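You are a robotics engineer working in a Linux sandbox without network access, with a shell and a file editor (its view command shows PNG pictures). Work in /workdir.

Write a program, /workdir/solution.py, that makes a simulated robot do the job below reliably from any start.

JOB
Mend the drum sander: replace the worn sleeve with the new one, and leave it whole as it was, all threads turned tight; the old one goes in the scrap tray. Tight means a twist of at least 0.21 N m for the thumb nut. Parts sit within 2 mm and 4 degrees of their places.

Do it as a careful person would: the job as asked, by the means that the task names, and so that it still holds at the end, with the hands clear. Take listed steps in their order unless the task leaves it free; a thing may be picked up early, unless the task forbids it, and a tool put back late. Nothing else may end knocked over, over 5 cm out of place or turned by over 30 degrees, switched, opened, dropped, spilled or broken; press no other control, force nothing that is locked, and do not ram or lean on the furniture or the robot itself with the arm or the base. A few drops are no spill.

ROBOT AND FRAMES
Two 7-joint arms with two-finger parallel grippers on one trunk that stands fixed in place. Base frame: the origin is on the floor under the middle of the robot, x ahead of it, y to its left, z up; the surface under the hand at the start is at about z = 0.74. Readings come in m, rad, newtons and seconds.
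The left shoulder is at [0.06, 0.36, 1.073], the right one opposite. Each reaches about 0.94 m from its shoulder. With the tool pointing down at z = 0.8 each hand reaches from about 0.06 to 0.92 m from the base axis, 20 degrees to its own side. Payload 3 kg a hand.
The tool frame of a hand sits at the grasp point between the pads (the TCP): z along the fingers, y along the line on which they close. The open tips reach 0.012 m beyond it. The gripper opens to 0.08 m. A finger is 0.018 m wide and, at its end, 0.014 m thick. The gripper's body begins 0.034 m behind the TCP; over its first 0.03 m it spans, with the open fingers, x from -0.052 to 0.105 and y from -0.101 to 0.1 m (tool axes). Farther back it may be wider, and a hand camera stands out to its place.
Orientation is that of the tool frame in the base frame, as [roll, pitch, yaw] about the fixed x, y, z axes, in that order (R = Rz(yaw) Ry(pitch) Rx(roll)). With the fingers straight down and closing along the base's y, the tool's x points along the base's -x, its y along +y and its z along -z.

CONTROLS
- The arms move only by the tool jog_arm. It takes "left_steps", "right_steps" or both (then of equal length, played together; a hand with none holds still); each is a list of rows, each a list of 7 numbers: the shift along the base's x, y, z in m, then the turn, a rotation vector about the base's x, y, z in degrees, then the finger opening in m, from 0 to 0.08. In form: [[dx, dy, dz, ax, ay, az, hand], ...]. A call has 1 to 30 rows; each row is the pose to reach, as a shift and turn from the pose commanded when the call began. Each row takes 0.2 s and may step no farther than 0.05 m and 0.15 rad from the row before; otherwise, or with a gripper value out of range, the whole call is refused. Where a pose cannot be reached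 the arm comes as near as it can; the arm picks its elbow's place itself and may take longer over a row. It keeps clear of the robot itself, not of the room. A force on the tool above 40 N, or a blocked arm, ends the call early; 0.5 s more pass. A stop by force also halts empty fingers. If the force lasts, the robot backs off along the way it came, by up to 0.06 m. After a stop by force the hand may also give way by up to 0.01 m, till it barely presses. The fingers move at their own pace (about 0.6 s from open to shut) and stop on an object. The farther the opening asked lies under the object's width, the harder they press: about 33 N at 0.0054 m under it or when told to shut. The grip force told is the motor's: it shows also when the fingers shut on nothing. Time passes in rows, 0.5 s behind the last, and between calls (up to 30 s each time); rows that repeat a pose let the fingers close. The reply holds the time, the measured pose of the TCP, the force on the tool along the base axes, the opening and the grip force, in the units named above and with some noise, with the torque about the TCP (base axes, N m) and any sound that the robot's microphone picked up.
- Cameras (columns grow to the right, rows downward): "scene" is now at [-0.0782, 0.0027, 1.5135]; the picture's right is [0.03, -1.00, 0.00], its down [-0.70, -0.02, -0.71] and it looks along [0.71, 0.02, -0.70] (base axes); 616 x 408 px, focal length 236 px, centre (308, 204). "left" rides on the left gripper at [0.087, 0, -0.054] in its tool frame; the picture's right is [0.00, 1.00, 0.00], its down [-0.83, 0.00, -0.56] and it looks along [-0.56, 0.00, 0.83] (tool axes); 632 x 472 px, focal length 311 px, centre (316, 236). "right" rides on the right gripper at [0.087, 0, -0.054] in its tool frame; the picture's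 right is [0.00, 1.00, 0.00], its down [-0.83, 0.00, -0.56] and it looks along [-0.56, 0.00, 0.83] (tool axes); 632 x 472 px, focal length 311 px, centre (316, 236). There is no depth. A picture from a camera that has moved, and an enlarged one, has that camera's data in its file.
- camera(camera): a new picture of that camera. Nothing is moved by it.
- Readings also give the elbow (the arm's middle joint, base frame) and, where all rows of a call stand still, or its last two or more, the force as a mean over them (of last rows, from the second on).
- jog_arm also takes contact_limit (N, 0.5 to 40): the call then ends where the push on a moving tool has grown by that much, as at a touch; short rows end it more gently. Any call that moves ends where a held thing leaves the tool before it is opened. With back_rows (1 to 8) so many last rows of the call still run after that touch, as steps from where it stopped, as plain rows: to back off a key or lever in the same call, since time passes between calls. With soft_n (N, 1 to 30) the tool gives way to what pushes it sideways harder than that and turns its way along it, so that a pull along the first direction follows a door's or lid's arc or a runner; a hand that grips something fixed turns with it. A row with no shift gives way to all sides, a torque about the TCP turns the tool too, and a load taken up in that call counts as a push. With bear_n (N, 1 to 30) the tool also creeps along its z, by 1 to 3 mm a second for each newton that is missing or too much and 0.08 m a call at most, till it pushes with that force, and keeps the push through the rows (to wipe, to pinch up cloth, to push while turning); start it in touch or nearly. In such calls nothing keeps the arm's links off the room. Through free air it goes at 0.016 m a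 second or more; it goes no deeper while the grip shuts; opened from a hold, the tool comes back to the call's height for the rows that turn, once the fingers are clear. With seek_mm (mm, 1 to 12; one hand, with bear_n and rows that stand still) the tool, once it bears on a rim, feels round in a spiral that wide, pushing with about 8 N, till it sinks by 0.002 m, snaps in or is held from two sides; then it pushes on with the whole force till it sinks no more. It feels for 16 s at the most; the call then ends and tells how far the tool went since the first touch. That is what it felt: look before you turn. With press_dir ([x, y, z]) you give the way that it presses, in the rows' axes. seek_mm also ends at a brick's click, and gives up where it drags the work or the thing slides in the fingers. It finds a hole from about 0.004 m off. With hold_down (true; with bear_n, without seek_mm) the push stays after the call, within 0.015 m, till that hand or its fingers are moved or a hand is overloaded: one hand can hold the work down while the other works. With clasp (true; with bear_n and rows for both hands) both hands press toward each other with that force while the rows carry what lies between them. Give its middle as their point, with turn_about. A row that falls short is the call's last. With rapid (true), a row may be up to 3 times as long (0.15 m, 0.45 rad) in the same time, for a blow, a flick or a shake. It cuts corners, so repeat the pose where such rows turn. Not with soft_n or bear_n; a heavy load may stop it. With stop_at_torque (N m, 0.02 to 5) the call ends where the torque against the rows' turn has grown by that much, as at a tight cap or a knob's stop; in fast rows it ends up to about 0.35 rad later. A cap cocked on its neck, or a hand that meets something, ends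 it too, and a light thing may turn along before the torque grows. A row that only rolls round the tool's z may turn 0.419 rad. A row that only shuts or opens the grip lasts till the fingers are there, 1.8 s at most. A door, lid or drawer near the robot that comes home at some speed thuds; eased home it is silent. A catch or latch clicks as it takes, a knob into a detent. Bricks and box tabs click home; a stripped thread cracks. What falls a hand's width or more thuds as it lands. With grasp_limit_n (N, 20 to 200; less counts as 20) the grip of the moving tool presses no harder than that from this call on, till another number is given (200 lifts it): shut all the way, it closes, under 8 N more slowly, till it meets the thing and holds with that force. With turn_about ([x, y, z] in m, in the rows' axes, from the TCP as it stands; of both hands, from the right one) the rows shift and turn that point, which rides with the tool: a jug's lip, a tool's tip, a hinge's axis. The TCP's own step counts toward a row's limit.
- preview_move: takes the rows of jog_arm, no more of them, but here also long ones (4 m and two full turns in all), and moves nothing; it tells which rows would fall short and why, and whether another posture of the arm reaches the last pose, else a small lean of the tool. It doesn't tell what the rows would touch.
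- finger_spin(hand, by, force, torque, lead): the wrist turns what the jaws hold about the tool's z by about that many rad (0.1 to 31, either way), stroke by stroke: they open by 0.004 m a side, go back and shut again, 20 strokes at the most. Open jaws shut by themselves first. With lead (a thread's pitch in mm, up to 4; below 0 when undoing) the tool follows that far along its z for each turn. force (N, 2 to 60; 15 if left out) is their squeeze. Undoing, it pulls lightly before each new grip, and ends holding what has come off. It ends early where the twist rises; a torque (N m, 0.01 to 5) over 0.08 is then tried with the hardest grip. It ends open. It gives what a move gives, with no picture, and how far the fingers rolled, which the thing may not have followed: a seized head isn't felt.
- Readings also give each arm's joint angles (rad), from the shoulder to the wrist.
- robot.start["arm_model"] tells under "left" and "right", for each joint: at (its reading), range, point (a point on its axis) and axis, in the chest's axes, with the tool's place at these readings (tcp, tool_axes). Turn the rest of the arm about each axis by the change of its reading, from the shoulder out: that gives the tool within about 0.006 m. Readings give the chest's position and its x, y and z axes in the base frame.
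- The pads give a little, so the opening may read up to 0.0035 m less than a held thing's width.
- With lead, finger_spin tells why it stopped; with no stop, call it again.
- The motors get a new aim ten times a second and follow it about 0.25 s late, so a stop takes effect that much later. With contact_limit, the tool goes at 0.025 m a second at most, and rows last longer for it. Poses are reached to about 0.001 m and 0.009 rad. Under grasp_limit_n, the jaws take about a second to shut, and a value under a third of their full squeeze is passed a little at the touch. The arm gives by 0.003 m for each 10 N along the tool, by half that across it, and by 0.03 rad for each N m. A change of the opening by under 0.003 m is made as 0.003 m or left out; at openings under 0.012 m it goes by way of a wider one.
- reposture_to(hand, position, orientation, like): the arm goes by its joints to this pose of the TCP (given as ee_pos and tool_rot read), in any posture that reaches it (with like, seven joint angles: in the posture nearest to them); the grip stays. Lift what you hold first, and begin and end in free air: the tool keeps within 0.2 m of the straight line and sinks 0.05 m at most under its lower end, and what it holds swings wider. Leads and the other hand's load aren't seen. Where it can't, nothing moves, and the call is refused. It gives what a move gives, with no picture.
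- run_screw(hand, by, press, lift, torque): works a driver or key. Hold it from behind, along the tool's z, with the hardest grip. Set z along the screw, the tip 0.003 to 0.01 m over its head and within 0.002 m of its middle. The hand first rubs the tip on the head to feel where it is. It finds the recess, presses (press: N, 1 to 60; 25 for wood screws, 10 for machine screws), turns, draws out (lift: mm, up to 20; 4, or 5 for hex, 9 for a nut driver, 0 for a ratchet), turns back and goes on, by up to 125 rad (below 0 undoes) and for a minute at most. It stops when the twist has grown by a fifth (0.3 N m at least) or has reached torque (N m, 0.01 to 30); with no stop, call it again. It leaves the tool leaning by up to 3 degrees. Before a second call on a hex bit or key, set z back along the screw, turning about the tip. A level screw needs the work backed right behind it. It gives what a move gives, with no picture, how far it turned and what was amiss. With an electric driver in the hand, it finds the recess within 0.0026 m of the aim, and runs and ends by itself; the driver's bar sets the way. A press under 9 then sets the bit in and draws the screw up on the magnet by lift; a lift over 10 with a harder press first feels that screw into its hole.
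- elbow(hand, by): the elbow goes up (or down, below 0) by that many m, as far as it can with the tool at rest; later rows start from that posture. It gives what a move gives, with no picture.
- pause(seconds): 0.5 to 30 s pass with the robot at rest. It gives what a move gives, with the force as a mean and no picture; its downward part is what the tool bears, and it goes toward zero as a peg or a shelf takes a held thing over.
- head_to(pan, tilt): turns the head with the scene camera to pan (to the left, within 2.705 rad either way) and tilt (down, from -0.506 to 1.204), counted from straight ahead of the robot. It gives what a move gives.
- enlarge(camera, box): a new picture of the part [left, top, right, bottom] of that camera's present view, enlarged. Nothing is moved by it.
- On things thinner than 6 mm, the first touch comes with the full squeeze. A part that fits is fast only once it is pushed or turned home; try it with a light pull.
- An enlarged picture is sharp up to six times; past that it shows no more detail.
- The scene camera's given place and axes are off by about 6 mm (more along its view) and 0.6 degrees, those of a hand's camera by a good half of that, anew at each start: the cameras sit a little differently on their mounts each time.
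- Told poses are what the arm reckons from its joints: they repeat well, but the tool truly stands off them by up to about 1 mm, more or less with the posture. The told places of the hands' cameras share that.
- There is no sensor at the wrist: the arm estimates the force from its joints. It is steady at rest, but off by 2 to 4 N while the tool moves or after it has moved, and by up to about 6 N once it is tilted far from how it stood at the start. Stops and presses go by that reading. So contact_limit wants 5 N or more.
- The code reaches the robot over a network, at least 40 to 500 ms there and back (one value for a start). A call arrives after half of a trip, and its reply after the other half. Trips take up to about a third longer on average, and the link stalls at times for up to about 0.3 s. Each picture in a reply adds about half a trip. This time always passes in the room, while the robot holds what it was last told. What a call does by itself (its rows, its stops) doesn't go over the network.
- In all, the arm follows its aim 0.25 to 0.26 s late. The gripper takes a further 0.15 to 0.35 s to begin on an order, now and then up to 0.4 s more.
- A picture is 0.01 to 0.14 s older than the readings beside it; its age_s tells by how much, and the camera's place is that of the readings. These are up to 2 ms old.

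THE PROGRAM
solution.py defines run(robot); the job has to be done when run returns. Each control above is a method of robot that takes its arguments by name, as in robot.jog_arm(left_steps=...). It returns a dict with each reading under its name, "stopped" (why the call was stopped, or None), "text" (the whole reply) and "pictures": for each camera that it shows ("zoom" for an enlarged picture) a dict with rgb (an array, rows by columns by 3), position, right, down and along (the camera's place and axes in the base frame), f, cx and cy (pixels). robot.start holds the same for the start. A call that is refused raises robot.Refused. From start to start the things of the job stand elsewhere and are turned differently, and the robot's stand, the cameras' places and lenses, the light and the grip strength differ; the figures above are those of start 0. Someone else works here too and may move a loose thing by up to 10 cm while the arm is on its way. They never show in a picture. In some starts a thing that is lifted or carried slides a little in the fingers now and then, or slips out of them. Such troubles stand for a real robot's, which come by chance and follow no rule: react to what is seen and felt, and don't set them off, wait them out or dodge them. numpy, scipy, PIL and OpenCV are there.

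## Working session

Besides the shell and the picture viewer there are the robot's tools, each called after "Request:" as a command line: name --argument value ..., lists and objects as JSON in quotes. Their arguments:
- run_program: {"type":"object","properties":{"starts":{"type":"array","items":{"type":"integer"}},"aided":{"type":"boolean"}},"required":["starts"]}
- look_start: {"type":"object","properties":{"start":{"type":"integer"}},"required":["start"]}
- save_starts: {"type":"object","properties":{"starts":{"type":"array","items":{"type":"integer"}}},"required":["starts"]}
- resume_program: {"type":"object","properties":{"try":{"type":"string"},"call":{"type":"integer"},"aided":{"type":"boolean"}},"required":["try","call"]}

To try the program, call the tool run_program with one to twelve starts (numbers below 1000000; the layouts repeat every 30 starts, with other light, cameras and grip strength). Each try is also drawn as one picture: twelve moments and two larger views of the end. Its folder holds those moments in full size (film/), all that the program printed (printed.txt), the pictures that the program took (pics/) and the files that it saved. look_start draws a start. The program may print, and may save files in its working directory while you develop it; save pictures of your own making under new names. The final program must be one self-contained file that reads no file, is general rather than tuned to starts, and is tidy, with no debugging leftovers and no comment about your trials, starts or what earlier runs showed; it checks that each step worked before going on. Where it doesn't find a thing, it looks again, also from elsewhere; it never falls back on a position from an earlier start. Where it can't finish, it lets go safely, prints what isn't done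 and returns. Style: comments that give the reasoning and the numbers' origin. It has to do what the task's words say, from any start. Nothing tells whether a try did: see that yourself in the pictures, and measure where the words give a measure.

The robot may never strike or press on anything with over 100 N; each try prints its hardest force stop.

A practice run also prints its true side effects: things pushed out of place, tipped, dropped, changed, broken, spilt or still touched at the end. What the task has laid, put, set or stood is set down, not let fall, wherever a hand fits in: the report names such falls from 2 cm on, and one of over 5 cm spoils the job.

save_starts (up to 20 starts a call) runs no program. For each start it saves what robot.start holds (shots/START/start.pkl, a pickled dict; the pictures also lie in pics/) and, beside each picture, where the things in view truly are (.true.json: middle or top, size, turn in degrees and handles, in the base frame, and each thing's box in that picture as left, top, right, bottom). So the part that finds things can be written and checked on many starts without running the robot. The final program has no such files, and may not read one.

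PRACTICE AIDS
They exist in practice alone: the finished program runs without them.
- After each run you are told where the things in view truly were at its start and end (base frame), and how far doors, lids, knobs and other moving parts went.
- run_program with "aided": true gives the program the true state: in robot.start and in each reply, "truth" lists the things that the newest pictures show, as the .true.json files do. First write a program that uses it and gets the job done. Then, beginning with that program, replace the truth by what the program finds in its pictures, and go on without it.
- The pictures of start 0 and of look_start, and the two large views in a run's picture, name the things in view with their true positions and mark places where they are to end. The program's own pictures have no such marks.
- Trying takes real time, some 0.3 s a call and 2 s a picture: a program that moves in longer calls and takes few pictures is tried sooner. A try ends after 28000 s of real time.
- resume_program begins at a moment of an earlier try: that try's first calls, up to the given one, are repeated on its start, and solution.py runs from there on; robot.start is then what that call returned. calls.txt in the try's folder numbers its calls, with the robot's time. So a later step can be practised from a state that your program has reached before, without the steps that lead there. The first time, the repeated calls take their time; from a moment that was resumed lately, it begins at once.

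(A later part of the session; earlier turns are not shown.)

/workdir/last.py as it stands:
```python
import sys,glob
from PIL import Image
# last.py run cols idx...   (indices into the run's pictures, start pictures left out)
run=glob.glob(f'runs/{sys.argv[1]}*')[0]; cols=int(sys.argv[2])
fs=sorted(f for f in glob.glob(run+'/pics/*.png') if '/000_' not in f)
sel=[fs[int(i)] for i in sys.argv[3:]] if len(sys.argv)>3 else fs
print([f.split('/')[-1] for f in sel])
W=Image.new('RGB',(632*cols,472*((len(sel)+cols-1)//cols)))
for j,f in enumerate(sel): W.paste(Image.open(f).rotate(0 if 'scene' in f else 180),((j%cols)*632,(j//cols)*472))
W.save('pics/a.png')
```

```bash
cd /workdir; grep -v "lean \[" runs/012_start7/log.txt | cut -c1-170
```

```text
[8] sander [ 0.6985 -0.0965  0.7956] [ 0.      0.0001 -0.0007] 0.7686352
[10] far [ 0.6966 -0.1049  0.7971] [ 0.0014  0.0024 -0.0008] 0.7915158
[12] near [ 0.6966 -0.1091  0.8013] 0.91752064
[15] near [ 0.7056 -0.1062  0.8015] 0.8917841
[17] near [ 0.7026 -0.0991  0.8014] 0.8764644
[19] near [ 0.6949 -0.1011  0.8014] 0.9289062
[23] calibrated left [ 0.6999 -0.1043  0.7959] 0.86302817 [0.0011 0.0022 0.0079] [ 0.0022 -0.0024  0.0015]
[27] far [ 0.6976 -0.1034  0.794 ] [-0.0007  0.0018  0.0048] 0.7866536
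[29] near [ 0.6971 -0.1003  0.7984] 0.9412915
[32] near [ 0.7046 -0.1031  0.7988] 0.8900729
[34] near [ 0.7023 -0.1094  0.7986] 0.83874685
[36] near [ 0.6957 -0.1071  0.7986] 0.91276366
[40] calibrated right [ 0.6998 -0.1046  0.7958] 0.7453656 [-0.0003  0.0029  0.0052] [ 0.0015 -0.0031  0.0059]
[43] on_spindle thumb nut [ 0.0001  0.0001 -0.0001] 0.8984235
[49] on_spindle thumb nut [-0.0001 -0.0002  0.0024] 0.9096334
[59] on_spindle thumb nut [-0.0003 -0.0002  0.0048] 0.9225519
[69] on_spindle thumb nut [-0.0003 -0.      0.0073] 0.93927985
[74] in_hand thumb nut [-0.0001 -0.0001  0.0023] [0.2172 0.1466] 0.9204365 truth [0.699, -0.105, 0.921] tilt 0 err [ 0.4  0.2 -0.5]
[75] tray (682.9796142578125, 166.68966674804688) (100.00480651855469, 121.7308120727539) 0.006866066716611385
[75] search new sleeve [ 0.5733 -0.3631  0.7398] [0.98, 0.96, 0.98, 0.47, 0.46] truth [0.574, -0.368, 0.775] tilt 0 err [-0.7  4.9 -0.2]
[75] parking [-0.16  -0.015 -0.056] 0.07992249
[79] in_hand thumb nut [ 0.0002 -0.0002  0.002 ] [0.0358 0.1059] 0.9202203 truth [0.54, -0.119, 0.787] tilt 0 err [-0.6 -0.5  0.2]
[86] on_spindle clamp washer [-0.0002 -0.      0.0001] 0.90312266
[94] in_hand clamp washer [-0.0001  0.0001  0.0004] [ 0.056  -0.1101] 0.9447142 truth [0.7, -0.104, 0.919] tilt 0 err [-0.3 -0.1 -0.6]
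[95] tray (683.07958984375, 166.87933349609375) (100.00480651855469, 121.6995849609375) 0.006866064388304949
[95] search new sleeve [ 0.5734 -0.3632  0.7398] [0.98, 0.98, 0.45, 0.69, 0.45] truth [0.574, -0.368, 0.775] tilt 0 err [-0.6  4.8 -0.2]
[95] parking [-0.045 -0.175 -0.056] 0.07992249
[98] in_hand clamp washer [-0.0001  0.0001 -0.0001] [ 0.2538 -0.1   ] 0.83076954 truth [0.655, -0.279, 0.782] tilt 0 err [-0.  -0.7  0.2]
[103] tray (682.9796142578125, 166.87933349609375) (100.00480651855469, 121.6995849609375) 0.006866066716611385
[107] on_spindle worn sleeve [-0.0003  0.0004  0.0006] 0.9636846
[117] in_hand worn sleeve [-0.0019 -0.0004  0.0017] [0.4463 0.4694] 0.8140024 truth [0.7, -0.105, 0.935] tilt 0 err [ 0.9  0.  -0.2]
[120] tray (671.42431640625, 165.54251098632812) (132.88111877441406, 110.8749008178711) 89.3854751586914
[122] in_hand worn sleeve [-0.0027 -0.0007  0.0018] [0.6577 0.5629] 0.84819716 truth [0.672, 0.165, 0.817] tilt 1 err [ 1.1  0.2 -0.8]
[127] search new sleeve [ 0.5733 -0.3632  0.7398] [0.98, 0.98, 0.43, 0.62, 0.43] truth [0.574, -0.368, 0.775] tilt 0 err [-0.7  4.8 -0.2]
[131] search new sleeve [ 0.5737 -0.3679  0.7404] [0.97, 0.33, 0.27, 0.29, 0.3] truth [0.574, -0.368, 0.775] tilt 0 err [-0.3  0.1  0.4]
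[142] in_hand new sleeve [-0.001   0.0002  0.0009] [ 0.35   -0.0821] 0.8293133 truth [0.699, -0.105, 0.937] tilt 0 err [ 1.1  0.8 -1.2]
[143] spindle [ 0.6984 -0.1055  0.7958] [-0.0014 -0.0009 -0.    ] 0.59828275
[144] spindle [ 0.6985 -0.1054  0.7958] [-0.0014 -0.0008 -0.    ] 0.6445983
[144]   stud [-0.0013 -0.0007 -0.    ] 0.665511
[152] inserted new sleeve [0.0008 0.0003 0.0001]
[155] on_spindle new sleeve [0.0007 0.0006 0.0004] 0.96057856
[156] search clamp washer [ 0.6548 -0.2758  0.7398] [0.79, 0.51, 0.73, 0.59, 0.77] truth [0.656, -0.279, 0.742] tilt 0 err [-1.2  3.2  0.3]
[160] search clamp washer [ 0.6556 -0.2793  0.74  ] [0.9, 0.16, 0.18, 0.12, 0.14] truth [0.656, -0.279, 0.742] tilt 0 err [-0.4 -0.3  0.5]
[171] in_hand clamp washer [-0.0002  0.0003 -0.    ] [-0.3238 -0.0317] 0.9357357 truth [0.698, -0.105, 0.92] tilt 0 err [ 0.2 -0.3 -0.6]
[172] spindle [ 0.6992 -0.1045  0.7958] [0.0007 0.0009 0.    ] 0.7558027
[172]   stud [0.0007 0.0009 0.    ] 0.0
[179] inserted clamp washer [ 0.0004 -0.0001  0.0001]
[182] on_spindle clamp washer [-0.0003 -0.0004  0.0004] 0.9070537
[183] search thumb nut [ 0.5418 -0.1178  0.7398] [0.95, 0.64, 0.95, 0.49, 0.61] truth [0.54, -0.12, 0.75] tilt 0 err [ 1.8  2.2 -0.2]
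[187] search thumb nut [ 0.5395 -0.1195  0.7399] [0.94, 0.26, 0.23, 0.17, 0.19] truth [0.54, -0.12, 0.75] tilt 0 err [-0.6  0.5 -0.1]
[198] in_hand thumb nut [-0.0002  0.0004  0.0008] [ 0.1318 -0.1123] 0.8827169 truth [0.699, -0.104, 0.926] tilt 0 err [-0.1  0.1 -0.4]
[199] spindle [ 0.6989 -0.1046  0.7958] [-0.0004 -0.0001  0.    ] 0.65998423
[199]   stud [-0.0004 -0.0001  0.    ] 0.0
[207] inserted thumb nut [ 0.0002 -0.0003 -0.0008]
[210] on_spindle thumb nut [ 0.0003 -0.0001  0.0074] 0.9486031
[212] on_spindle thumb nut [ 0.0003 -0.0002  0.0075] 0.9345046
[220] on_spindle thumb nut [ 0.0002 -0.0003  0.0039] 0.899353
[231] on_spindle thumb nut [ 0.0004 -0.0004  0.0003] 0.9165281
[239] on_spindle thumb nut [ 0.0002 -0.0002 -0.0004] 0.9020965
[245] on_spindle thumb nut [-0.0002 -0.0007 -0.0002] 0.8962201
```

```bash
cd /workdir; grep -B8 -A22 "left the tool" runs/012_start0/log.txt | cut -c1-190 | head -36; echo; grep -B4 -A24 "left the tool" runs/012_start21/log.txt | cut -c1-190|head -34; python last.py 012_start0 3 -5 -3 -1; cp pics/a.png pics/b.png; ls runs/012_start21/pics/*.png | tail -22 | xargs -n1 basename | tr '\n' ' '
```

```text
[81] 362 r feel<grip<take_off [0.649, -0.0072, 0.8801] lean [-0.1  0.1] yaw 45 F [-0.1, -0.4, 0.5] Mz 0.29 gap 0.0662 0.0 
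[82] 363 r settle<grip<take_off [0.6491, -0.0065, 0.8791] lean [-0.1  0.1] yaw 44 F [0.5, -0.6, 1.2] Mz 0.31 gap 0.0662 0.0 
[83] 364 r settle<grip<take_off [0.649, -0.0062, 0.8779] lean [-0.1  0.1] yaw 44 F [0.6, -0.4, 1.1] Mz 0.26 gap 0.0662 0.1 
[84] 365 r settle<grip<take_off [0.649, -0.0062, 0.8779] lean [-0.1  0.1] yaw 44 F [0.6, -0.5, 1.1] Mz 0.26 gap 0.0662 0.1 
[85] 366 r settle<grip<take_off [0.65, -0.0072, 0.8782] lean [-0.1  0.1] yaw 44 F [0.5, -0.4, 0.8] Mz 0.14 gap 0.0662 0.0 
[86] 368 r settle<grip<take_off [0.6492, -0.0062, 0.8783] lean [-0.1  0.1] yaw 44 F [0.8, -1.2, 0.6] Mz 0.11 gap 0.0662 0.2 
[87] 369 r set_fingers<grip<take_off [0.6492, -0.0062, 0.8783] lean [-0.1  0.1] yaw 44 F [0.9, -1.0, 0.6] Mz 0.1 gap 0.0451 33.0 
[88] 372 r feel<take_off<lay_aside [0.6486, -0.0065, 0.9073] lean [-0.   0.1] yaw 44 F [-0.5, -0.4, -1.9] Mz -0.08 gap 0.0451 32.9 
[89] 373 r move<rise<take_off [0.649, -0.0067, 0.9292] lean [-0.   0.1] yaw 44 F [-0.5, -0.4, -0.8] Mz -0.14 gap 0.035 0.0 ['stopped in row 2 (right hand): the held thing left the tool; the 
[89] TROUBLE the right hand was stopped: stopped in row 2 (right hand): the held thing left the tool; the commanded pose is now the measured one
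[90] 375 r set_fingers<let_go<run [0.6487, -0.0064, 0.9292] lean [-0.   0.1] yaw 45 F [-0.4, -0.7, -1.2] Mz -0.13 gap 0.0698 0.1 
[91] 376 r move<travel<take_off [0.65, -0.0044, 0.9173] lean [-0.1  0.1] yaw 45 F [0.0, -0.8, -0.6] Mz 0.06 gap 0.0658 0.1 
[92] on_spindle clamp washer [-0.0011 -0.0016  0.0006] 0.86291265
[93] 380 r feel<grip<take_off [0.6486, -0.0063, 0.88] lean [-0.1  0.1] yaw 45 F [1.4, -0.3, 1.5] Mz 0.1 gap 0.0658 0.1 
[94] 381 r settle<grip<take_off [0.6489, -0.0064, 0.8789] lean [-0.1  0.1] yaw 45 F [1.1, -0.8, 1.8] Mz 0.03 gap 0.0658 0.1 
[95] 382 r settle<grip<take_off [0.6489, -0.0064, 0.8789] lean [-0.   0.1] yaw 45 F [0.9, -0.5, 1.6] Mz 0.02 gap 0.0658 0.1 
[96] 383 r settle<grip<take_off [0.649, -0.0065, 0.8779] lean [-0.1  0.1] yaw 45 F [0.7, -0.2, 1.8] Mz 0.07 gap 0.0658 0.1 
[97] 385 r set_fingers<grip<take_off [0.649, -0.0065, 0.878] lean [-0.1  0.1] yaw 45 F [0.8, -0.2, 2.0] Mz 0.06 gap 0.0451 32.7 
[98] 388 r feel<take_off<lay_aside [0.6487, -0.0068, 0.9073] lean [-0.1  0.1] yaw 45 F [0.0, -0.7, -1.2] Mz -0.25 gap 0.0451 32.9 
[99] 389 r move<rise<take_off [0.6488, -0.0065, 0.9294] lean [-0.   0.1] yaw 45 F [-0.2, -0.6, -0.6] Mz -0.01 gap 0.0451 32.6 
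[100] in_hand clamp washer [ 0.0002 -0.0003 -0.0007] [0.0985 0.1256] 0.92931485 truth [0.649, -0.005, 0.92] tilt 0 err [-0.2 -1.8  0.1]
[101] tray (617.569580078125, 266.5128479003906) (124.35482025146484, 132.17169189453125) 0.08304304629564285
[101] search new sleeve [ 0.597  -0.2565  0.7404] [0.95, 0.96, 0.58, 0.95, 0.58] truth [0.597, -0.259, 0.775] tilt 0 err [0.  2.5 0.4]
[101] parking [-0.155 -0.1   -0.056] 0.08689149
[102] 394 r move<travel<set_down [0.4948, -0.1053, 0.9292] lean [ 0.1 -0.2] yaw 0 F [1.1, -1.0, -0.6] Mz -0.05 gap 0.0451 32.1 
[103] 396 r move<travel<set_down [0.495, -0.1047, 0.7925] lean [-0.  -0.2] yaw 0 F [-0.4, -1.5, 0.0] Mz 0.25 gap 0.0451 33.4 
[104] in_hand clamp washer [ 0.0003 -0.0005 -0.0008] [0.0651 0.0271] 0.8951272 truth [0.495, -0.103, 0.783] tilt 0 err [-0.3 -2.2  0.3]
[105] 398 r move<set_down<lay_aside [0.4951, -0.1041, 0.7574] lean [-0.1 -0.1] yaw 0 F [-0.1, -0.7, 0.1] Mz 0.1 gap 0.0451 32.8 
[106] 401 r feel<set_down<lay_aside [0.4949, -0.1042, 0.7523] lean [-0.1 -0. ] yaw 0 F [0.0, -0.7, 0.9] Mz 0.08 gap 0.0451 32.9 ["stopped in row 9 (right hand): the force on the tool changed
[107] 403 r set_fingers<set_down<lay_aside [0.4948, -0.1042, 0.7523] lean [-0.1 -0. ] yaw 0 F [-0.4, -0.5, 0.5] Mz 0.07 gap 0.066 0.1 
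[108] 406 r move<rise<set_down [0.4949, -0.104, 0.9299] lean [-0. -0.] yaw 0 F [0.2, 0.4, -0.3] Mz -0.1 gap 0.066 0.0 
[109] tray (617.5828857421875, 266.37799072265625) (124.35480499267578, 132.17166137695312) 0.08018214255571365

[124] 457 l feel<grip<fetch [0.6488, -0.1449, 0.8027] lean [-0.1  0.1] yaw 0 F [0.5, -1.0, 1.6] Mz 0.17 gap 0.0643 0.1 
[125] 458 l settle<grip<fetch [0.6489, -0.1449, 0.802] lean [-0.1  0.1] yaw 0 F [0.9, -1.1, 1.6] Mz 0.15 gap 0.0643 0.0 
[126] 459 l settle<grip<fetch [0.6489, -0.1448, 0.801] lean [-0.1  0.1] yaw 0 F [1.2, -1.1, 2.1] Mz 0.2 gap 0.0643 0.0 
[127] 462 l set_fingers<grip<fetch [0.6488, -0.145, 0.8015] lean [-0.2  0.1] yaw 0 F [0.5, -1.0, 2.7] Mz 0.2 gap 0.043 20.0 
[128] 465 l move<rise<travel [0.6487, -0.1454, 0.9415] lean [-0.3  0.3] yaw -0 F [0.4, -0.3, 1.0] Mz 0.1 gap 0.0106 0.1 ['heard: thud', 'stopped in row 6 (left hand): the held thing left the
[128] TROUBLE the left hand was stopped: stopped in row 6 (left hand): the held thing left the tool; the commanded pose is now the measured one
[129] 467 l set_fingers<let_go<run [0.6489, -0.1454, 0.9416] lean [-0.3  0.4] yaw 0 F [0.5, -0.1, 0.0] Mz 0.13 gap 0.0702 0.0 
[130] search new sleeve [ 0.6482 -0.148   0.7397] [0.9, 0.92, 0.41, 0.46, 0.49] truth [0.647, -0.146, 0.775] tilt 0 err [ 1.2 -2.  -0.3]
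[131] 470 l move<travel<fetch [0.6481, -0.1479, 0.8364] lean [-0.2 -0. ] yaw 0 F [2.2, -0.7, 2.3] Mz 0.1 gap 0.0642 0.0 
[132] search new sleeve [ 0.6483 -0.145   0.7396] [0.95, 0.38, 0.31, 0.33, 0.2] truth [0.647, -0.146, 0.775] tilt 0 err [ 1.3  1.  -0.4]
[133] 472 l move<fetch<put_on [0.6481, -0.1453, 0.8289] lean [-0.2 -0. ] yaw 0 F [0.0, -0.8, 2.3] Mz 0.01 gap 0.0642 0.0 
[134] 474 l feel<grip<fetch [0.6483, -0.1455, 0.8031] lean [-0.2 -0. ] yaw 0 F [0.6, -0.9, 2.2] Mz 0.13 gap 0.0642 0.1 
[135] 476 l settle<grip<fetch [0.6485, -0.1446, 0.8014] lean [-0.2 -0. ] yaw 0 F [0.9, -1.1, 2.4] Mz 0.1 gap 0.0642 0.0 
[136] 477 l settle<grip<fetch [0.6485, -0.1446, 0.8005] lean [-0.2 -0. ] yaw 0 F [0.2, -0.7, 2.0] Mz 0.15 gap 0.0642 0.0 
[137] 478 l settle<grip<fetch [0.6484, -0.1456, 0.8003] lean [-0.2 -0. ] yaw 0 F [-0.3, -0.1, 1.8] Mz 0.08 gap 0.0642 0.1 
[138] 480 l settle<grip<fetch [0.6485, -0.1456, 0.8005] lean [-0.2 -0. ] yaw 0 F [-0.2, -0.1, 1.8] Mz 0.06 gap 0.0642 0.0 
[139] 481 l settle<grip<fetch [0.6485, -0.1445, 0.8005] lean [-0.2 -0. ] yaw 0 F [0.0, -1.0, 1.1] Mz 0.0 gap 0.0642 0.1 
[140] 484 l set_fingers<grip<fetch [0.6485, -0.1446, 0.8008] lean [-0.2 -0. ] yaw 0 F [-0.1, -0.5, 0.9] Mz 0.0 gap 0.0421 20.5 
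[141] 486 l move<rise<travel [0.6478, -0.1444, 0.9635] lean [-0.2 -0.1] yaw 0 F [1.0, 0.1, -0.8] Mz 0.13 gap 0.0421 20.5 
[142] 489 l move<travel<put_on [0.7002, 0.0968, 0.9631] lean [-0.1 -0. ] yaw -45 F [0.6, -2.6, -0.4] Mz 0.24 gap 0.0419 21.3 
[143] in_hand new sleeve [-0.0001  0.0001  0.0001] [ 0.0352 -0.0025] 0.7185706 truth [0.7, 0.095, 0.938] tilt 0 err [ 0.3  1.7 -1. ]
[144] spindle [0.6988 0.0976 0.7957] [-0.0014  0.0013  0.    ] 0.6355533
[144]   stud [-0.0014  0.0012  0.    ] 0.6437333
[145] 492 l move<put_on<<lambda> [0.6987, 0.0975, 0.963] lean [-0.1 -0. ] yaw -45 F [1.9, -2.2, 0.8] Mz 0.27 gap 0.0419 20.7 
[146] 494 l move<put_on<<lambda> [0.699, 0.0977, 0.9287] lean [-0.1  0.1] yaw -45 F [1.0, -1.2, 1.5] Mz 0.25 gap 0.0419 20.8 
[147] 496 l feel<put_on<<lambda> [0.6995, 0.0971, 0.9188] lean [-0.3 -0.2] yaw -45 F [1.8, -0.4, 1.5] Mz 0.13 gap 0.0419 21.1 ["stopped in row 8 (left hand): the force on the tool changed by
[148] 499 l feel<put_on<<lambda> [0.6998, 0.0967, 0.9163] lean [-0.1 -0.1] yaw -45 F [2.6, -1.2, -0.1] Mz 0.14 gap 0.0426 22.4 ["stopped in row 6 (left hand): the force on the tool changed b
[149] 501 l feel<put_on<<lambda> [0.6996, 0.097, 0.9136] lean [-0.5 -0.3] yaw -45 F [0.9, -1.1, 0.3] Mz 0.18 gap 0.0426 22.6 ["stopped in row 6 (left hand): the force on the tool changed by 
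[150] 503 l feel<put_on<<lambda> [0.7001, 0.0967, 0.9065] lean [-0.3 -0.1] yaw -45 F [1.5, 0.0, 1.1] Mz 0.19 gap 0.0426 22.3 ["stopped in row 7 (left hand): the force on the tool changed by 
[151] 505 l feel<put_on<<lambda> [0.6998, 0.0968, 0.9002] lean [-0.2 -0.1] yaw -45 F [0.3, -0.2, -3.5] Mz 0.22 gap 0.0426 22.4 ["stopped in row 6 (left hand): the force on the tool changed b
['154_zoom.png', '167_zoom.png', '170_zoom.png']
110_zoom.png 111_zoom.png 114_zoom.png 119_zoom.png 123_zoom.png 130_zoom.png 134_left.png 136_zoom.png 141_zoom.png 144_zoom.png 153_zoom.png 155_zoom.png 167_zoom.png 168_zoom.png 178_zoom.png 179_zoom.png 180_zoom.png 191_zoom.png 192_zoom.png 204_zoom.png 205_zoom.png 206_zoom.png 
```

View /workdir/pics/b.png

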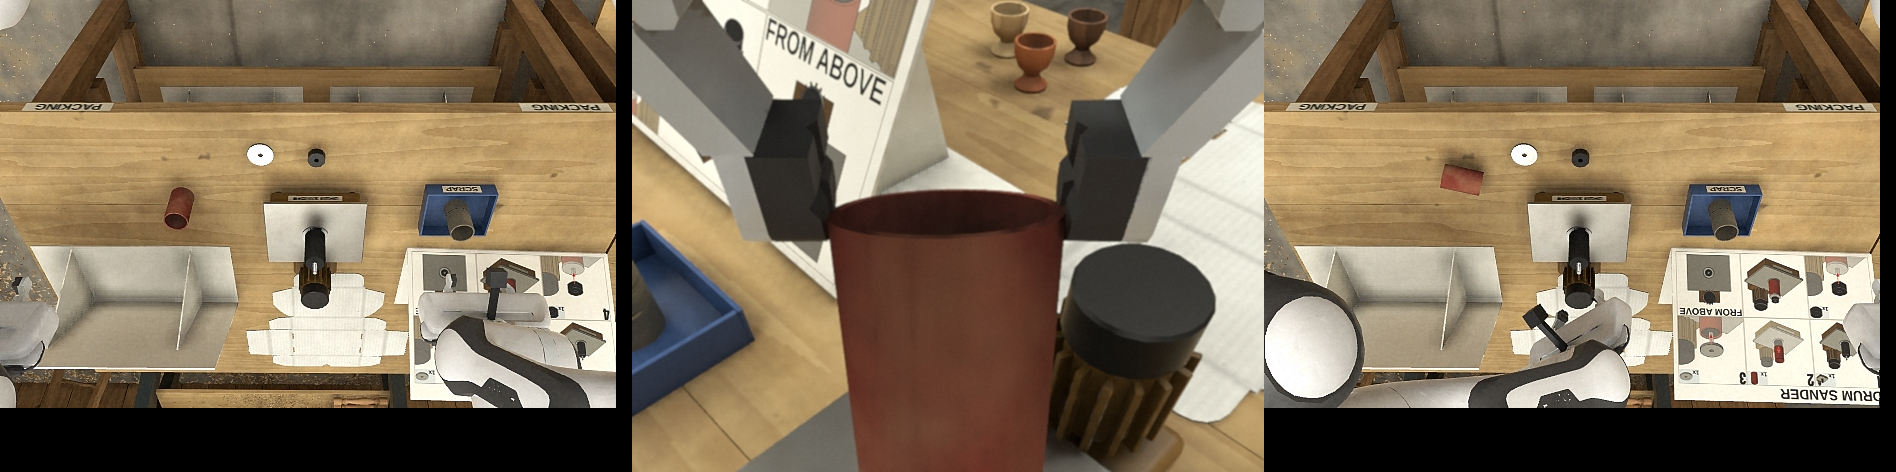

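```bash
cd /workdir && cat build.sh && wc -l src/*.py && cat src/vision.py
```

```text
#!/bin/bash
cd /workdir
if [ "$1" = final ]; then cat src/vision.py src/hand.py src/parts.py src/job.py | grep -v '#DEV' > solution.py
else cat src/vision.py src/hand.py src/parts.py src/job.py src/devlog.py $1 > solution.py; fi
python -c "import ast;ast.parse(open('solution.py').read())"
   43 src/devlog.py
  143 src/hand.py
  422 src/job.py
   72 src/parts.py
  253 src/vision.py
  933 total
from dataclasses import dataclass
from typing import Callable

import cv2
import numpy as np
from scipy.spatial.transform import Rotation

UP = np.array([0.0, 0.0, 1.0])
DEG = np.pi / 180


def turn(rotvec):
    return Rotation.from_rotvec(rotvec).as_matrix()


def rotvec_of(matrix):
    return Rotation.from_matrix(matrix).as_rotvec()


def unit(v):
    return v / (np.linalg.norm(v, axis=-1, keepdims=True) + 1e-12)


class Pose:
    """A rigid frame: origin p and axes R (as columns)."""

    def __init__(self, p=(0, 0, 0), R=np.eye(3)):
        self.p, self.R = np.array(p, float), np.array(R, float)

    def __mul__(self, other):
        return Pose(self.outward(other.p), self.R @ other.R)

    def inverse(self):
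        return Pose(-self.R.T @ self.p, self.R.T)

    def outward(self, points):
        return np.asarray(points) @ self.R.T + self.p

    def inward(self, points):
        return (np.asarray(points) - self.p) @ self.R

    def shifted(self, by):
        return Pose(self.p + by, self.R)


class Prism:
    """A convex upright solid; a round one is a prism of many sides without corner lines."""

    def __init__(self, corners, z0, z1, bore=0.0, drawn='top foot side'):
        self.corners, self.z0, self.z1 = np.array(corners, float), z0, z1
        self.bore, self.drawn = bore, drawn.split()
        self.facing = unit((np.roll(self.corners, -1, 0) - self.corners) @ [[0, -1], [1, 0]])
        self.normals = np.vstack([np.c_[self.facing, np.zeros(len(self.facing))], UP, -UP])
        self.limits = np.r_[np.sum(self.facing * self.corners, 1), z1, -z0]

    def distance(self, points):
        """A lower bound on the points' distance from the solid, below 0 inside it."""
        return (points @ self.normals.T - self.limits).max(1).min()

    def lines(self, eye):
        """The edges as pairs of end points, hidden ones included."""
        rings = [self.corners] + ([circle(self.bore)] if self.bore else [])
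        levels = [z for name, z in (('foot', self.z0), ('top', self.z1)) if name in self.drawn]
        lines = [([*a, z], [*b, z]) for r in rings for a, b in zip(r, np.roll(r, -1, 0)) for z in levels]
        if 'side' in self.drawn:
            front = np.sum((eye[:2] - self.corners) * self.facing, 1) > 0
            lines += [([*c, self.z0], [*c, self.z1]) for c in self.corners[front != np.roll(front, 1)]]
        return np.array(lines).reshape(-1, 2, 3)

    def hides(self, points, eye):
        """Whether the sight lines from the points to the eye pass through the solid."""
        room, rate = self.limits - 0.0001 - points @ self.normals.T, (eye - points) @ self.normals.T
        crossing = room / np.where(np.abs(rate) < 1e-12, 1e-12, rate)
        enters = np.where(rate < 0, crossing, 0).max(1).clip(min=0)
        return enters < np.where(rate >= 0, crossing, 1).min(1).clip(max=1)


def ring(radius, sides):
    """Corners of a polygon whose sides' middles lie on the circle."""
    angle = np.arange(sides) * 2 * np.pi / sides
    return radius / np.cos(np.pi / sides) * np.c_[np.cos(angle), np.sin(angle)]


def circle(radius):
    return ring(radius, 48 if radius > 0.01 else 20)


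def cylinder(radius, z0, z1, at=(0, 0), **more):
    return Prism(circle(radius) + at, z0, z1, **more)


def block(x0, x1, y0, y1, z0, z1, **more):
    return Prism([(x0, y0), (x1, y0), (x1, y1), (x0, y1)], z0, z1, **more)


def fingers(gap):
    """Boxes a little larger than the pads and finger shanks, in the tool frame."""
    return [block(-0.011, 0.011, *sorted([s * (gap / 2 + a), s * (gap / 2 + b)]), z0, z1)
            for s in (-1, 1) for a, b, z0, z1 in ((0.0, 0.022, -0.010, 0.013), (0.008, 0.045, -0.04, -0.002))]


class View:
    """A picture with the frame of its camera (x right, y down, z along)."""

    def __init__(self, picture, mount=Pose(), screens=()):
        axes = np.column_stack([picture['right'], picture['down'], picture['along']])
        self.told = Pose(picture['position'], turn(rotvec_of(axes)))
        self.frame = self.told * mount
        self.f = picture['f']
        self.centre = np.array([picture['cx'], picture['cy']]) - 0.5
        self.rgb = cv2.GaussianBlur(np.asarray(picture['rgb'], np.float32), (0, 0), 1.0)
        self.size = np.array(self.rgb.shape[1::-1])
        self.screens = screens
        self.fields = {}

    def project(self, points):
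        q = self.frame.inward(points)
        return self.centre + self.f * q[..., :2] / q[..., 2:].clip(min=0.01)

    def on_level(self, pixels, z):
        rays = np.c_[(pixels - self.centre) / self.f, np.ones(len(pixels))] @ self.frame.R.T
        return self.frame.p + rays * (z - self.frame.p[2]) / rays[:, 2:].clip(max=-0.01)

    def covers(self, pixels, margin=2):
        return np.all((pixels > margin) & (pixels < self.size - 1 - margin), -1)

    def pixel_size(self, point):
        return max(self.frame.inward(point)[2], 0.01) / self.f

    def edge_field(self, width):
        """The doubled angle of the colour gradient as a vector of length below 1."""
        width = max(1, round(width))
        if width not in self.fields:
            smooth = cv2.GaussianBlur(self.rgb, (0, 0), 0.6 * width)
            gx, gy = (cv2.Sobel(smooth, -1, *d) * width / 8 for d in ((1, 0), (0, 1)))
            xx, xy, yy = (gx * gx).sum(2), (gx * gy).sum(2), (gy * gy).sum(2)
            faint = (1.0 + 0.02 * smooth.mean(2)) ** 2
            self.fields[width] = np.dstack([xx - yy, 2 * xy]) / (xx + yy + faint)[..., None]
        return self.fields[width]


def sample(image, pixels):
    return cv2.remap(image, pixels.astype(np.float32), None, cv2.INTER_LINEAR)


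def outline(shape, pose, view, spacing=0.003):
    """Points on the shape's visible edges and the edges' directions there, in the base frame."""
    eye = pose.inward(view.frame.p)
    lines = np.vstack([solid.lines(eye) for solid in shape])
    spans = lines[:, 1] - lines[:, 0]
    counts = np.rint(np.linalg.norm(spans, axis=1) / spacing).astype(int).clip(min=1)
    share = np.concatenate([(np.arange(n) + 0.5) / n for n in counts])
    spans = np.repeat(spans, counts, 0)
    points = np.repeat(lines[:, 0], counts, 0) + share[:, None] * spans
    seen = ~np.any([solid.hides(points, eye) for solid in shape], 0)
    return pose.outward(points[seen]), unit(spans[seen]) @ pose.R.T


def unscreened(view, points):
    seen = view.covers(view.project(points))
    for shape, pose in view.screens:
        for solid in shape:
            seen &= ~solid.hides(pose.inward(points), pose.inward(view.frame.p))
    return seen


def normals_at(view, points, directions):
    return unit(view.project(points + 1e-4 * directions) - view.project(points)) @ [[0, 1], [-1, 0]]


def nearest_edges(view, pixels, normals, reach):
    """For each pixel: how far along its normal the likeliest edge lies, and how clear that is (0 to 1)."""
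    steps = np.arange(-reach - 2, reach + 3)
    line = pixels[:, None] + steps[None, :, None] * normals[:, None]
    sideways = (normals @ [[0, 1], [-1, 0]])[:, None]
    profile = np.mean([sample(view.rgb, (line + s * sideways).clip(0, view.size - 1)) for s in (-2, 0, 2)], 0)
    slope = np.linalg.norm(profile[:, 2:] - profile[:, :-2], axis=2)
    before, here, after = slope[:, :-2], slope[:, 1:-1], slope[:, 2:]
    contrast = here / (2.0 + 0.03 * profile[:, 2:-2].mean(2)) * (here >= before) * (here >= after)
    best = np.argmax(np.log1p(contrast ** 2) * np.exp(-(steps[2:-2] / reach) ** 2), 1)
    before, here, after, contrast = (a[np.arange(len(best)), best] for a in (before, here, after, contrast))
    between = 0.5 * (after - before) / (2 * here - before - after + 1e-6)
    return best - reach + between.clip(-0.5, 0.5), contrast ** 2 / (1 + contrast ** 2)


def fit(shape, pose, views, slack, axes=np.eye(3), mount_slack=None, reach=0.002):
    """Pulls the shape's outline onto the edges in the views."""
    free = 6 if mount_slack is None else 12
    prior = 1 / np.r_[slack, mount_slack if mount_slack is not None else []] ** 2
    moved = np.zeros(free)
    for narrowing in (1, 1, 0.7, 0.5, 0.3, 0.2, 0.1, 0.1):
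        matrix, pull, matches = np.diag(prior), -prior * moved, []
        for view in views:
            points, directions = outline(shape, pose, view, 0.002)
            seen = unscreened(view, points)
            if seen.sum() < 0.4 * len(seen):
                return pose, 0.0
            points, directions = points[seen], directions[seen]
            normals = normals_at(view, points, directions)
            span = max(3, round(reach * narrowing / view.pixel_size(points.mean(0))))
            miss, clear = nearest_edges(view, view.project(points), normals, span)
            q = view.frame.inward(points)
            rate = view.f / q[:, 2:] * np.c_[normals, -np.sum(normals * q[:, :2], 1) / q[:, 2]]
            in_base = rate @ view.frame.R.T
            rows = np.c_[in_base @ axes, np.cross(points - pose.p, in_base) @ axes, -rate, -np.cross(q, rate)][:, :free]
            weight = clear / (1 + (miss / (0.35 * span)) ** 2) ** 2 / span ** 2
            matrix += rows.T @ (weight[:, None] * rows)
            pull += rows.T @ (weight * miss)
            matches.append(np.mean(clear * (np.abs(miss) < 1.5)))
        step = np.linalg.solve(matrix, pull)
        moved += step
        pose = Pose(pose.p + axes @ step[:3], turn(axes @ step[3:6]) @ pose.R)
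        if free == 12:
            for view in views:
                view.frame = view.frame * Pose(step[6:9], turn(step[9:]))
    return pose, min(matches)


def sweep(shape, pose, view, shifts, step):
    """How well the shape's outline lies along edges of the view, for each shift of the pose."""
    points, directions = outline(shape, pose, view, 0.004)
    normals = normals_at(view, points, directions)
    doubled = np.c_[normals[:, 0] ** 2 - normals[:, 1] ** 2, 2 * normals[:, 0] * normals[:, 1]]
    field = view.edge_field(0.7 * step / view.pixel_size(pose.p))
    return np.einsum('knc,nc->k', sample(field, view.project(points + shifts[:, None])), doubled) / len(points)


def grid(half_sizes, step):
    lines = [np.arange(-round(h / step), round(h / step) + 1) * step for h in half_sizes]
    return np.stack(np.meshgrid(*lines), -1).reshape(-1, len(lines))


def peaks(scores, places, apart, count):
    """Indices of the best scores whose places are apart from each other."""
    scores, found = scores.copy(), []
    while len(found) < count and scores.max() > 0:
        found.append(np.argmax(scores))
        scores[np.linalg.norm(places - places[found[-1]], axis=1) < apart] = 0
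    return found


def locate(shape, guesses, view, spread, slack, axes=np.eye(3), step=0.0015, count=4):
    """The best pose within spread of any of the guesses, and its match."""
    shifts = grid(spread, step) @ axes.T
    scores = np.array([sweep(shape, guess, view, shifts, step) for guess in guesses])
    starts = [guesses[scores[:, i].argmax()].shifted(shifts[i]) for i in peaks(scores.max(0), shifts, 2.5 * step, count)]
    fits = [fit(shape, start, [view], slack, axes, reach=1.3 * step) for start in starts]
    return max(fits, key=lambda result: result[1], default=(guesses[0], 0.0))


def spun(pose):
    """The pose at three turns within one facet of the ten-sided nut."""
    return [pose * Pose(R=turn(a * DEG * UP)) for a in (0, 12, -12)]
```

```bash
cd /workdir && cat src/hand.py src/parts.py src/devlog.py
```

```text
FINGERS_DOWN = np.diag([-1.0, 1.0, -1.0])
TIP = 0.012
REACH = 0.715


class Trouble(Exception):
    """A step did not work."""


def down(yaw):
    return turn(yaw * UP) @ FINGERS_DOWN


def bend(source, target):
    """The shortest rotation vector that turns one unit vector into the other."""
    axis = np.cross(source, target)
    return unit(axis) * np.arctan2(np.linalg.norm(axis), source @ target)


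def lean_and_yaw(R):
    lean = bend(-UP, R[:, 2])
    return lean, rotvec_of(turn(-lean) @ R @ FINGERS_DOWN)[2]


def wrapped(angle, period=2 * np.pi):
    return (angle + period / 2) % period - period / 2


class Hand:
    def __init__(self, robot, side, readings):
        self.robot, self.side, self.readings = robot, side, readings
        self.inward = 1 if side == 'right' else -1
        self.shoulder = np.array([0.06, -0.36 * self.inward, 1.073])
        self.aim = self.pose
        self.opening = min(self.gap, 0.08)
        self.mount = Pose()
        picture = robot.camera(camera=side)['pictures'][side]
        self.lens = View(picture)
        self.camera = self.pose.inverse() * self.lens.told

    @property
    def pose(self):
        return Pose(self.readings[self.side + '_ee_pos'],
                    Rotation.from_euler('xyz', self.readings[self.side + '_tool_rot']).as_matrix())

    @property
    def gap(self):
        return self.readings[self.side + '_finger_gap']

    @property
    def force(self):
        return np.array(self.readings[self.side + '_wrist_force'])

    def note(self, reply):
        self.readings.update(reply)
        log(self, reply)  #DEV
        return reply['stopped']

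    def jog(self, poses, **options):
        for first in range(0, len(poses), 30):
            part = poses[first:first + 30]
            rows = [[*map(float, pose.p - self.aim.p), *map(float, rotvec_of(pose.R @ self.aim.R.T) / DEG), self.opening]
                    for pose in part]
            stopped = self.note(self.robot.jog_arm(**{self.side + '_steps': rows}, **options))
            if not stopped and np.linalg.norm(self.pose.p - part[-1].p) > 0.008:
                stopped = 'the pose was not reached'
            if stopped:
                self.aim = self.pose
                return stopped
            self.aim = part[-1]
        return None

    def way(self, goal, step):
        (lean0, yaw0), (lean1, yaw1) = lean_and_yaw(self.aim.R), lean_and_yaw(goal.R)
        to_middle = self.inward * (self.readings[self.side + '_joint angles'][6] + 0.785)
        swing = to_middle + wrapped(yaw1 - yaw0 - to_middle)
        length = max(np.linalg.norm(goal.p - self.aim.p) / step, (abs(swing) + np.linalg.norm(lean1 - lean0)) / 0.105)
        time = np.arange(1, int(length) + 2) / (int(length) + 1)
        shares = time - 0.3 * np.sin(2 * np.pi * time) / (2 * np.pi)
        return [Pose(self.aim.p + s * (goal.p - self.aim.p), turn(lean0 + s * (lean1 - lean0)) @ down(yaw0 + s * swing))
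                for s in shares]

    def stretch(self, pose):
        """How far the wrist is from the shoulder with the tool at this pose."""
        x, y, z = pose.inward(self.shoulder)
        return np.hypot(np.hypot(x, y) - 0.088, z + 0.207)

    def within_reach(self, pose):
        """The pose, drawn level toward the shoulder as far as the arm needs."""
        home = unit((self.shoulder - pose.p) * [1, 1, 0])
        return pose.shifted(1.2 * home * max(0, self.stretch(pose) - REACH + 0.002))

    def move(self, goal, step=0.035):
        if self.stretch(goal) > REACH:
            raise Trouble(f'a pose is beyond the reach of the {self.side} hand')
        stopped = self.jog(self.way(goal, step) + [goal])
        if stopped:
            raise Trouble(f'the {self.side} hand was stopped: {stopped}')

    def feel(self, shift, limit, step=0.002):
        """Goes on until something pushes back with limit newtons; tells whether it did."""
        count = int(np.linalg.norm(shift) / step) + 1
        return bool(self.jog([self.aim.shifted(shift * (i + 1) / count) for i in range(count)], contact_limit=limit))

    def settle(self, goal):
        for _ in range(5):
            miss = goal.p - self.pose.p
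            if np.linalg.norm(miss) < 0.0004:
                break
            self.jog([self.aim.shifted(0.7 * miss)] * 2)

    def set_fingers(self, opening, **options):
        self.opening = opening
        self.jog([self.aim] * 3, **options)

    def spin(self, **how):
        why = self.note(self.robot.finger_spin(hand=self.side, **how))
        self.aim = self.pose
        self.opening = 0.0 if self.readings[self.side + '_grip_force'] > 5 else self.gap
        return why

    def look(self, around=None):
        screens = [(fingers(self.gap), self.pose)]
        if around is None:
            return View(self.robot.camera(camera=self.side)['pictures'][self.side], self.mount, screens)
        self.lens.frame = self.pose * self.camera * self.mount
        reply = self.robot.enlarge(camera=self.side, box=box_around(self.lens, around))
        return View(reply['pictures']['zoom'], self.mount, screens)


def box_around(view, points):
    pixels = view.project(points)
    low, high = pixels.min(0), pixels.max(0)
    half = view.size / 2 * np.clip(np.max((high - low) / view.size), 1 / 6, 0.9)
    middle = np.clip((low + high) / 2, half, view.size - half)
    return [int(round(v)) for v in (*(middle - half), *(middle + half))]


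def hull(shape, pose, margin):
    corners = pose.outward([[*c, z] for solid in shape for c in solid.corners for z in (solid.z0, solid.z1)])
    return np.vstack([corners + margin * way for way in np.r_[np.eye(3), -np.eye(3)]])


BENCH_Z = 0.74
SEAT = 0.056
TABLE_TOP = -0.004
STUD_TOP = 0.091
PITCH = 1.25
TIGHT = 0.4
GOOD = 0.6


def sleeve_shape(z=0.0):
    return [cylinder(0.022, z, z + 0.07, bore=0.0196)]


def washer_shape(z=0.0):
    return [cylinder(0.02293, z, z + 0.005, bore=0.0044)]


def nut_shape(z=0.0):
    return [Prism(ring(0.0152, 10), z + 0.006, z + 0.02, bore=0.0042), cylinder(0.009, z, z + 0.006, bore=0.0042)]


STUD = [cylinder(0.00395, 0.069, 0.0895, drawn='side foot'), cylinder(0.003, 0.0895, STUD_TOP, drawn='top')]
DRUM = [cylinder(0.019, 0, 0.0665, drawn='side foot'), cylinder(0.0168, 0.0665, 0.069, drawn='top')] + STUD
HOUSING = [block(-0.08, 0.08, -0.095, 0.095, -SEAT, TABLE_TOP, drawn='top'),
           cylinder(0.027, -SEAT, 0.072, at=(0.103, 0), drawn='top')]
STACK = sleeve_shape() + washer_shape(0.07) + nut_shape(0.075)
STANDS = [block(0.06, 0.33, 0.17, 0.62, -SEAT, 0.21), block(0.09, 0.30, -0.62, -0.175, -SEAT, 0.21)]
TRAY = [block(-0.055, 0.055, -0.065, 0.065, 0, 0.03)]
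TRAY_FLOOR = 0.004


def is_red(rgb):
    return rgb[..., 0] > 1.7 * rgb[..., 1]


def is_blue(rgb):
    return (rgb[..., 2] > 1.3 * rgb[..., 0] + 3) & (rgb[..., 2] > 1.1 * rgb[..., 1])


def is_dark(rgb):
    return (rgb[..., 0] < 0.75 * np.percentile(rgb[..., 0], 70)) & ~is_red(rgb)


def is_any(rgb):
    return ~is_red(rgb)


@dataclass(frozen=True, eq=False)
class Part:
    name: str
    shape: list
    width: float
    height: float
    seat: float
    hold: float
    squeeze: float
    coloured: Callable

    def guesses(self, pose):
        return spun(pose) if self is NUT else [pose]

    def slack(self, shift, tilt):
        return [*shift, *tilt, 1.0 if self is NUT else 1e-6]


NUT = Part('thumb nut', nut_shape(), 0.032, 0.02, 0.075, 0.016, 35, is_dark)
WASHER = Part('clamp washer', washer_shape(), 0.046, 0.005, 0.07, 0.0125, 35, is_any)
WORN = Part('worn sleeve', sleeve_shape(), 0.044, 0.07, 0.0, 0.061, 25, is_dark)
NEW = Part('new sleeve', sleeve_shape(), 0.044, 0.07, 0.0, 0.061, 25, is_red)
BENEATH = {NUT: DRUM + sleeve_shape() + washer_shape(0.07), WASHER: DRUM + sleeve_shape(), WORN: DRUM, NEW: DRUM}


def log(hand, r):
    import sys
    h = hand.side
    known = ('clock', 'left_', 'right_', 'chest', 'head', 'right joints', 'left joints')
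    extra = [l[:130] for l in r['text'].split('\n') if not l.startswith(known)]
    f = sys._getframe(2); names = []
    while f and len(names) < 3:
        if f.f_code.co_name != 'jog': names.append(f.f_code.co_name)
        f = f.f_back
    lean, yaw = lean_and_yaw(hand.pose.R)
    dbg(f"{r['clock']:.0f} {h[0]} {'<'.join(names)} {r[h+'_ee_pos']} lean {np.round(lean[:2]/DEG,1)} yaw {yaw/DEG:.0f} F {r[h+'_wrist_force']} Mz {r[h+'_moment'][2]} gap {r[h+'_finger_gap']} {r[h+'_grip_force']}", extra or '')


def dbg(*a):
    with open('log.txt', 'a') as f:
        with np.printoptions(precision=4, suppress=True):
            print(f'[{SPY.get("n", 0)}]', *a, file=f)


SPY = {}


class Spy:
    def __init__(self, robot):
        self._r = robot; self.start = robot.start; self.Refused = robot.Refused
        SPY.setdefault('n', 0)

    def __getattr__(self, name):
        def call(**k):
            r = getattr(self._r, name)(**k)
            SPY['n'] += 1
            for t in r.get('truth') or []:
                if 'centre' in t: SPY[t['name']] = t
            return r
        return call


def truth(part, pose):
    t = SPY.get(part.name)
    if not t: return ''
    return f"truth {t['centre']} tilt {t.get('tilt')} err {np.round(1000 * (pose.outward(part.height / 2 * UP) - t['centre']), 1)}"
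```

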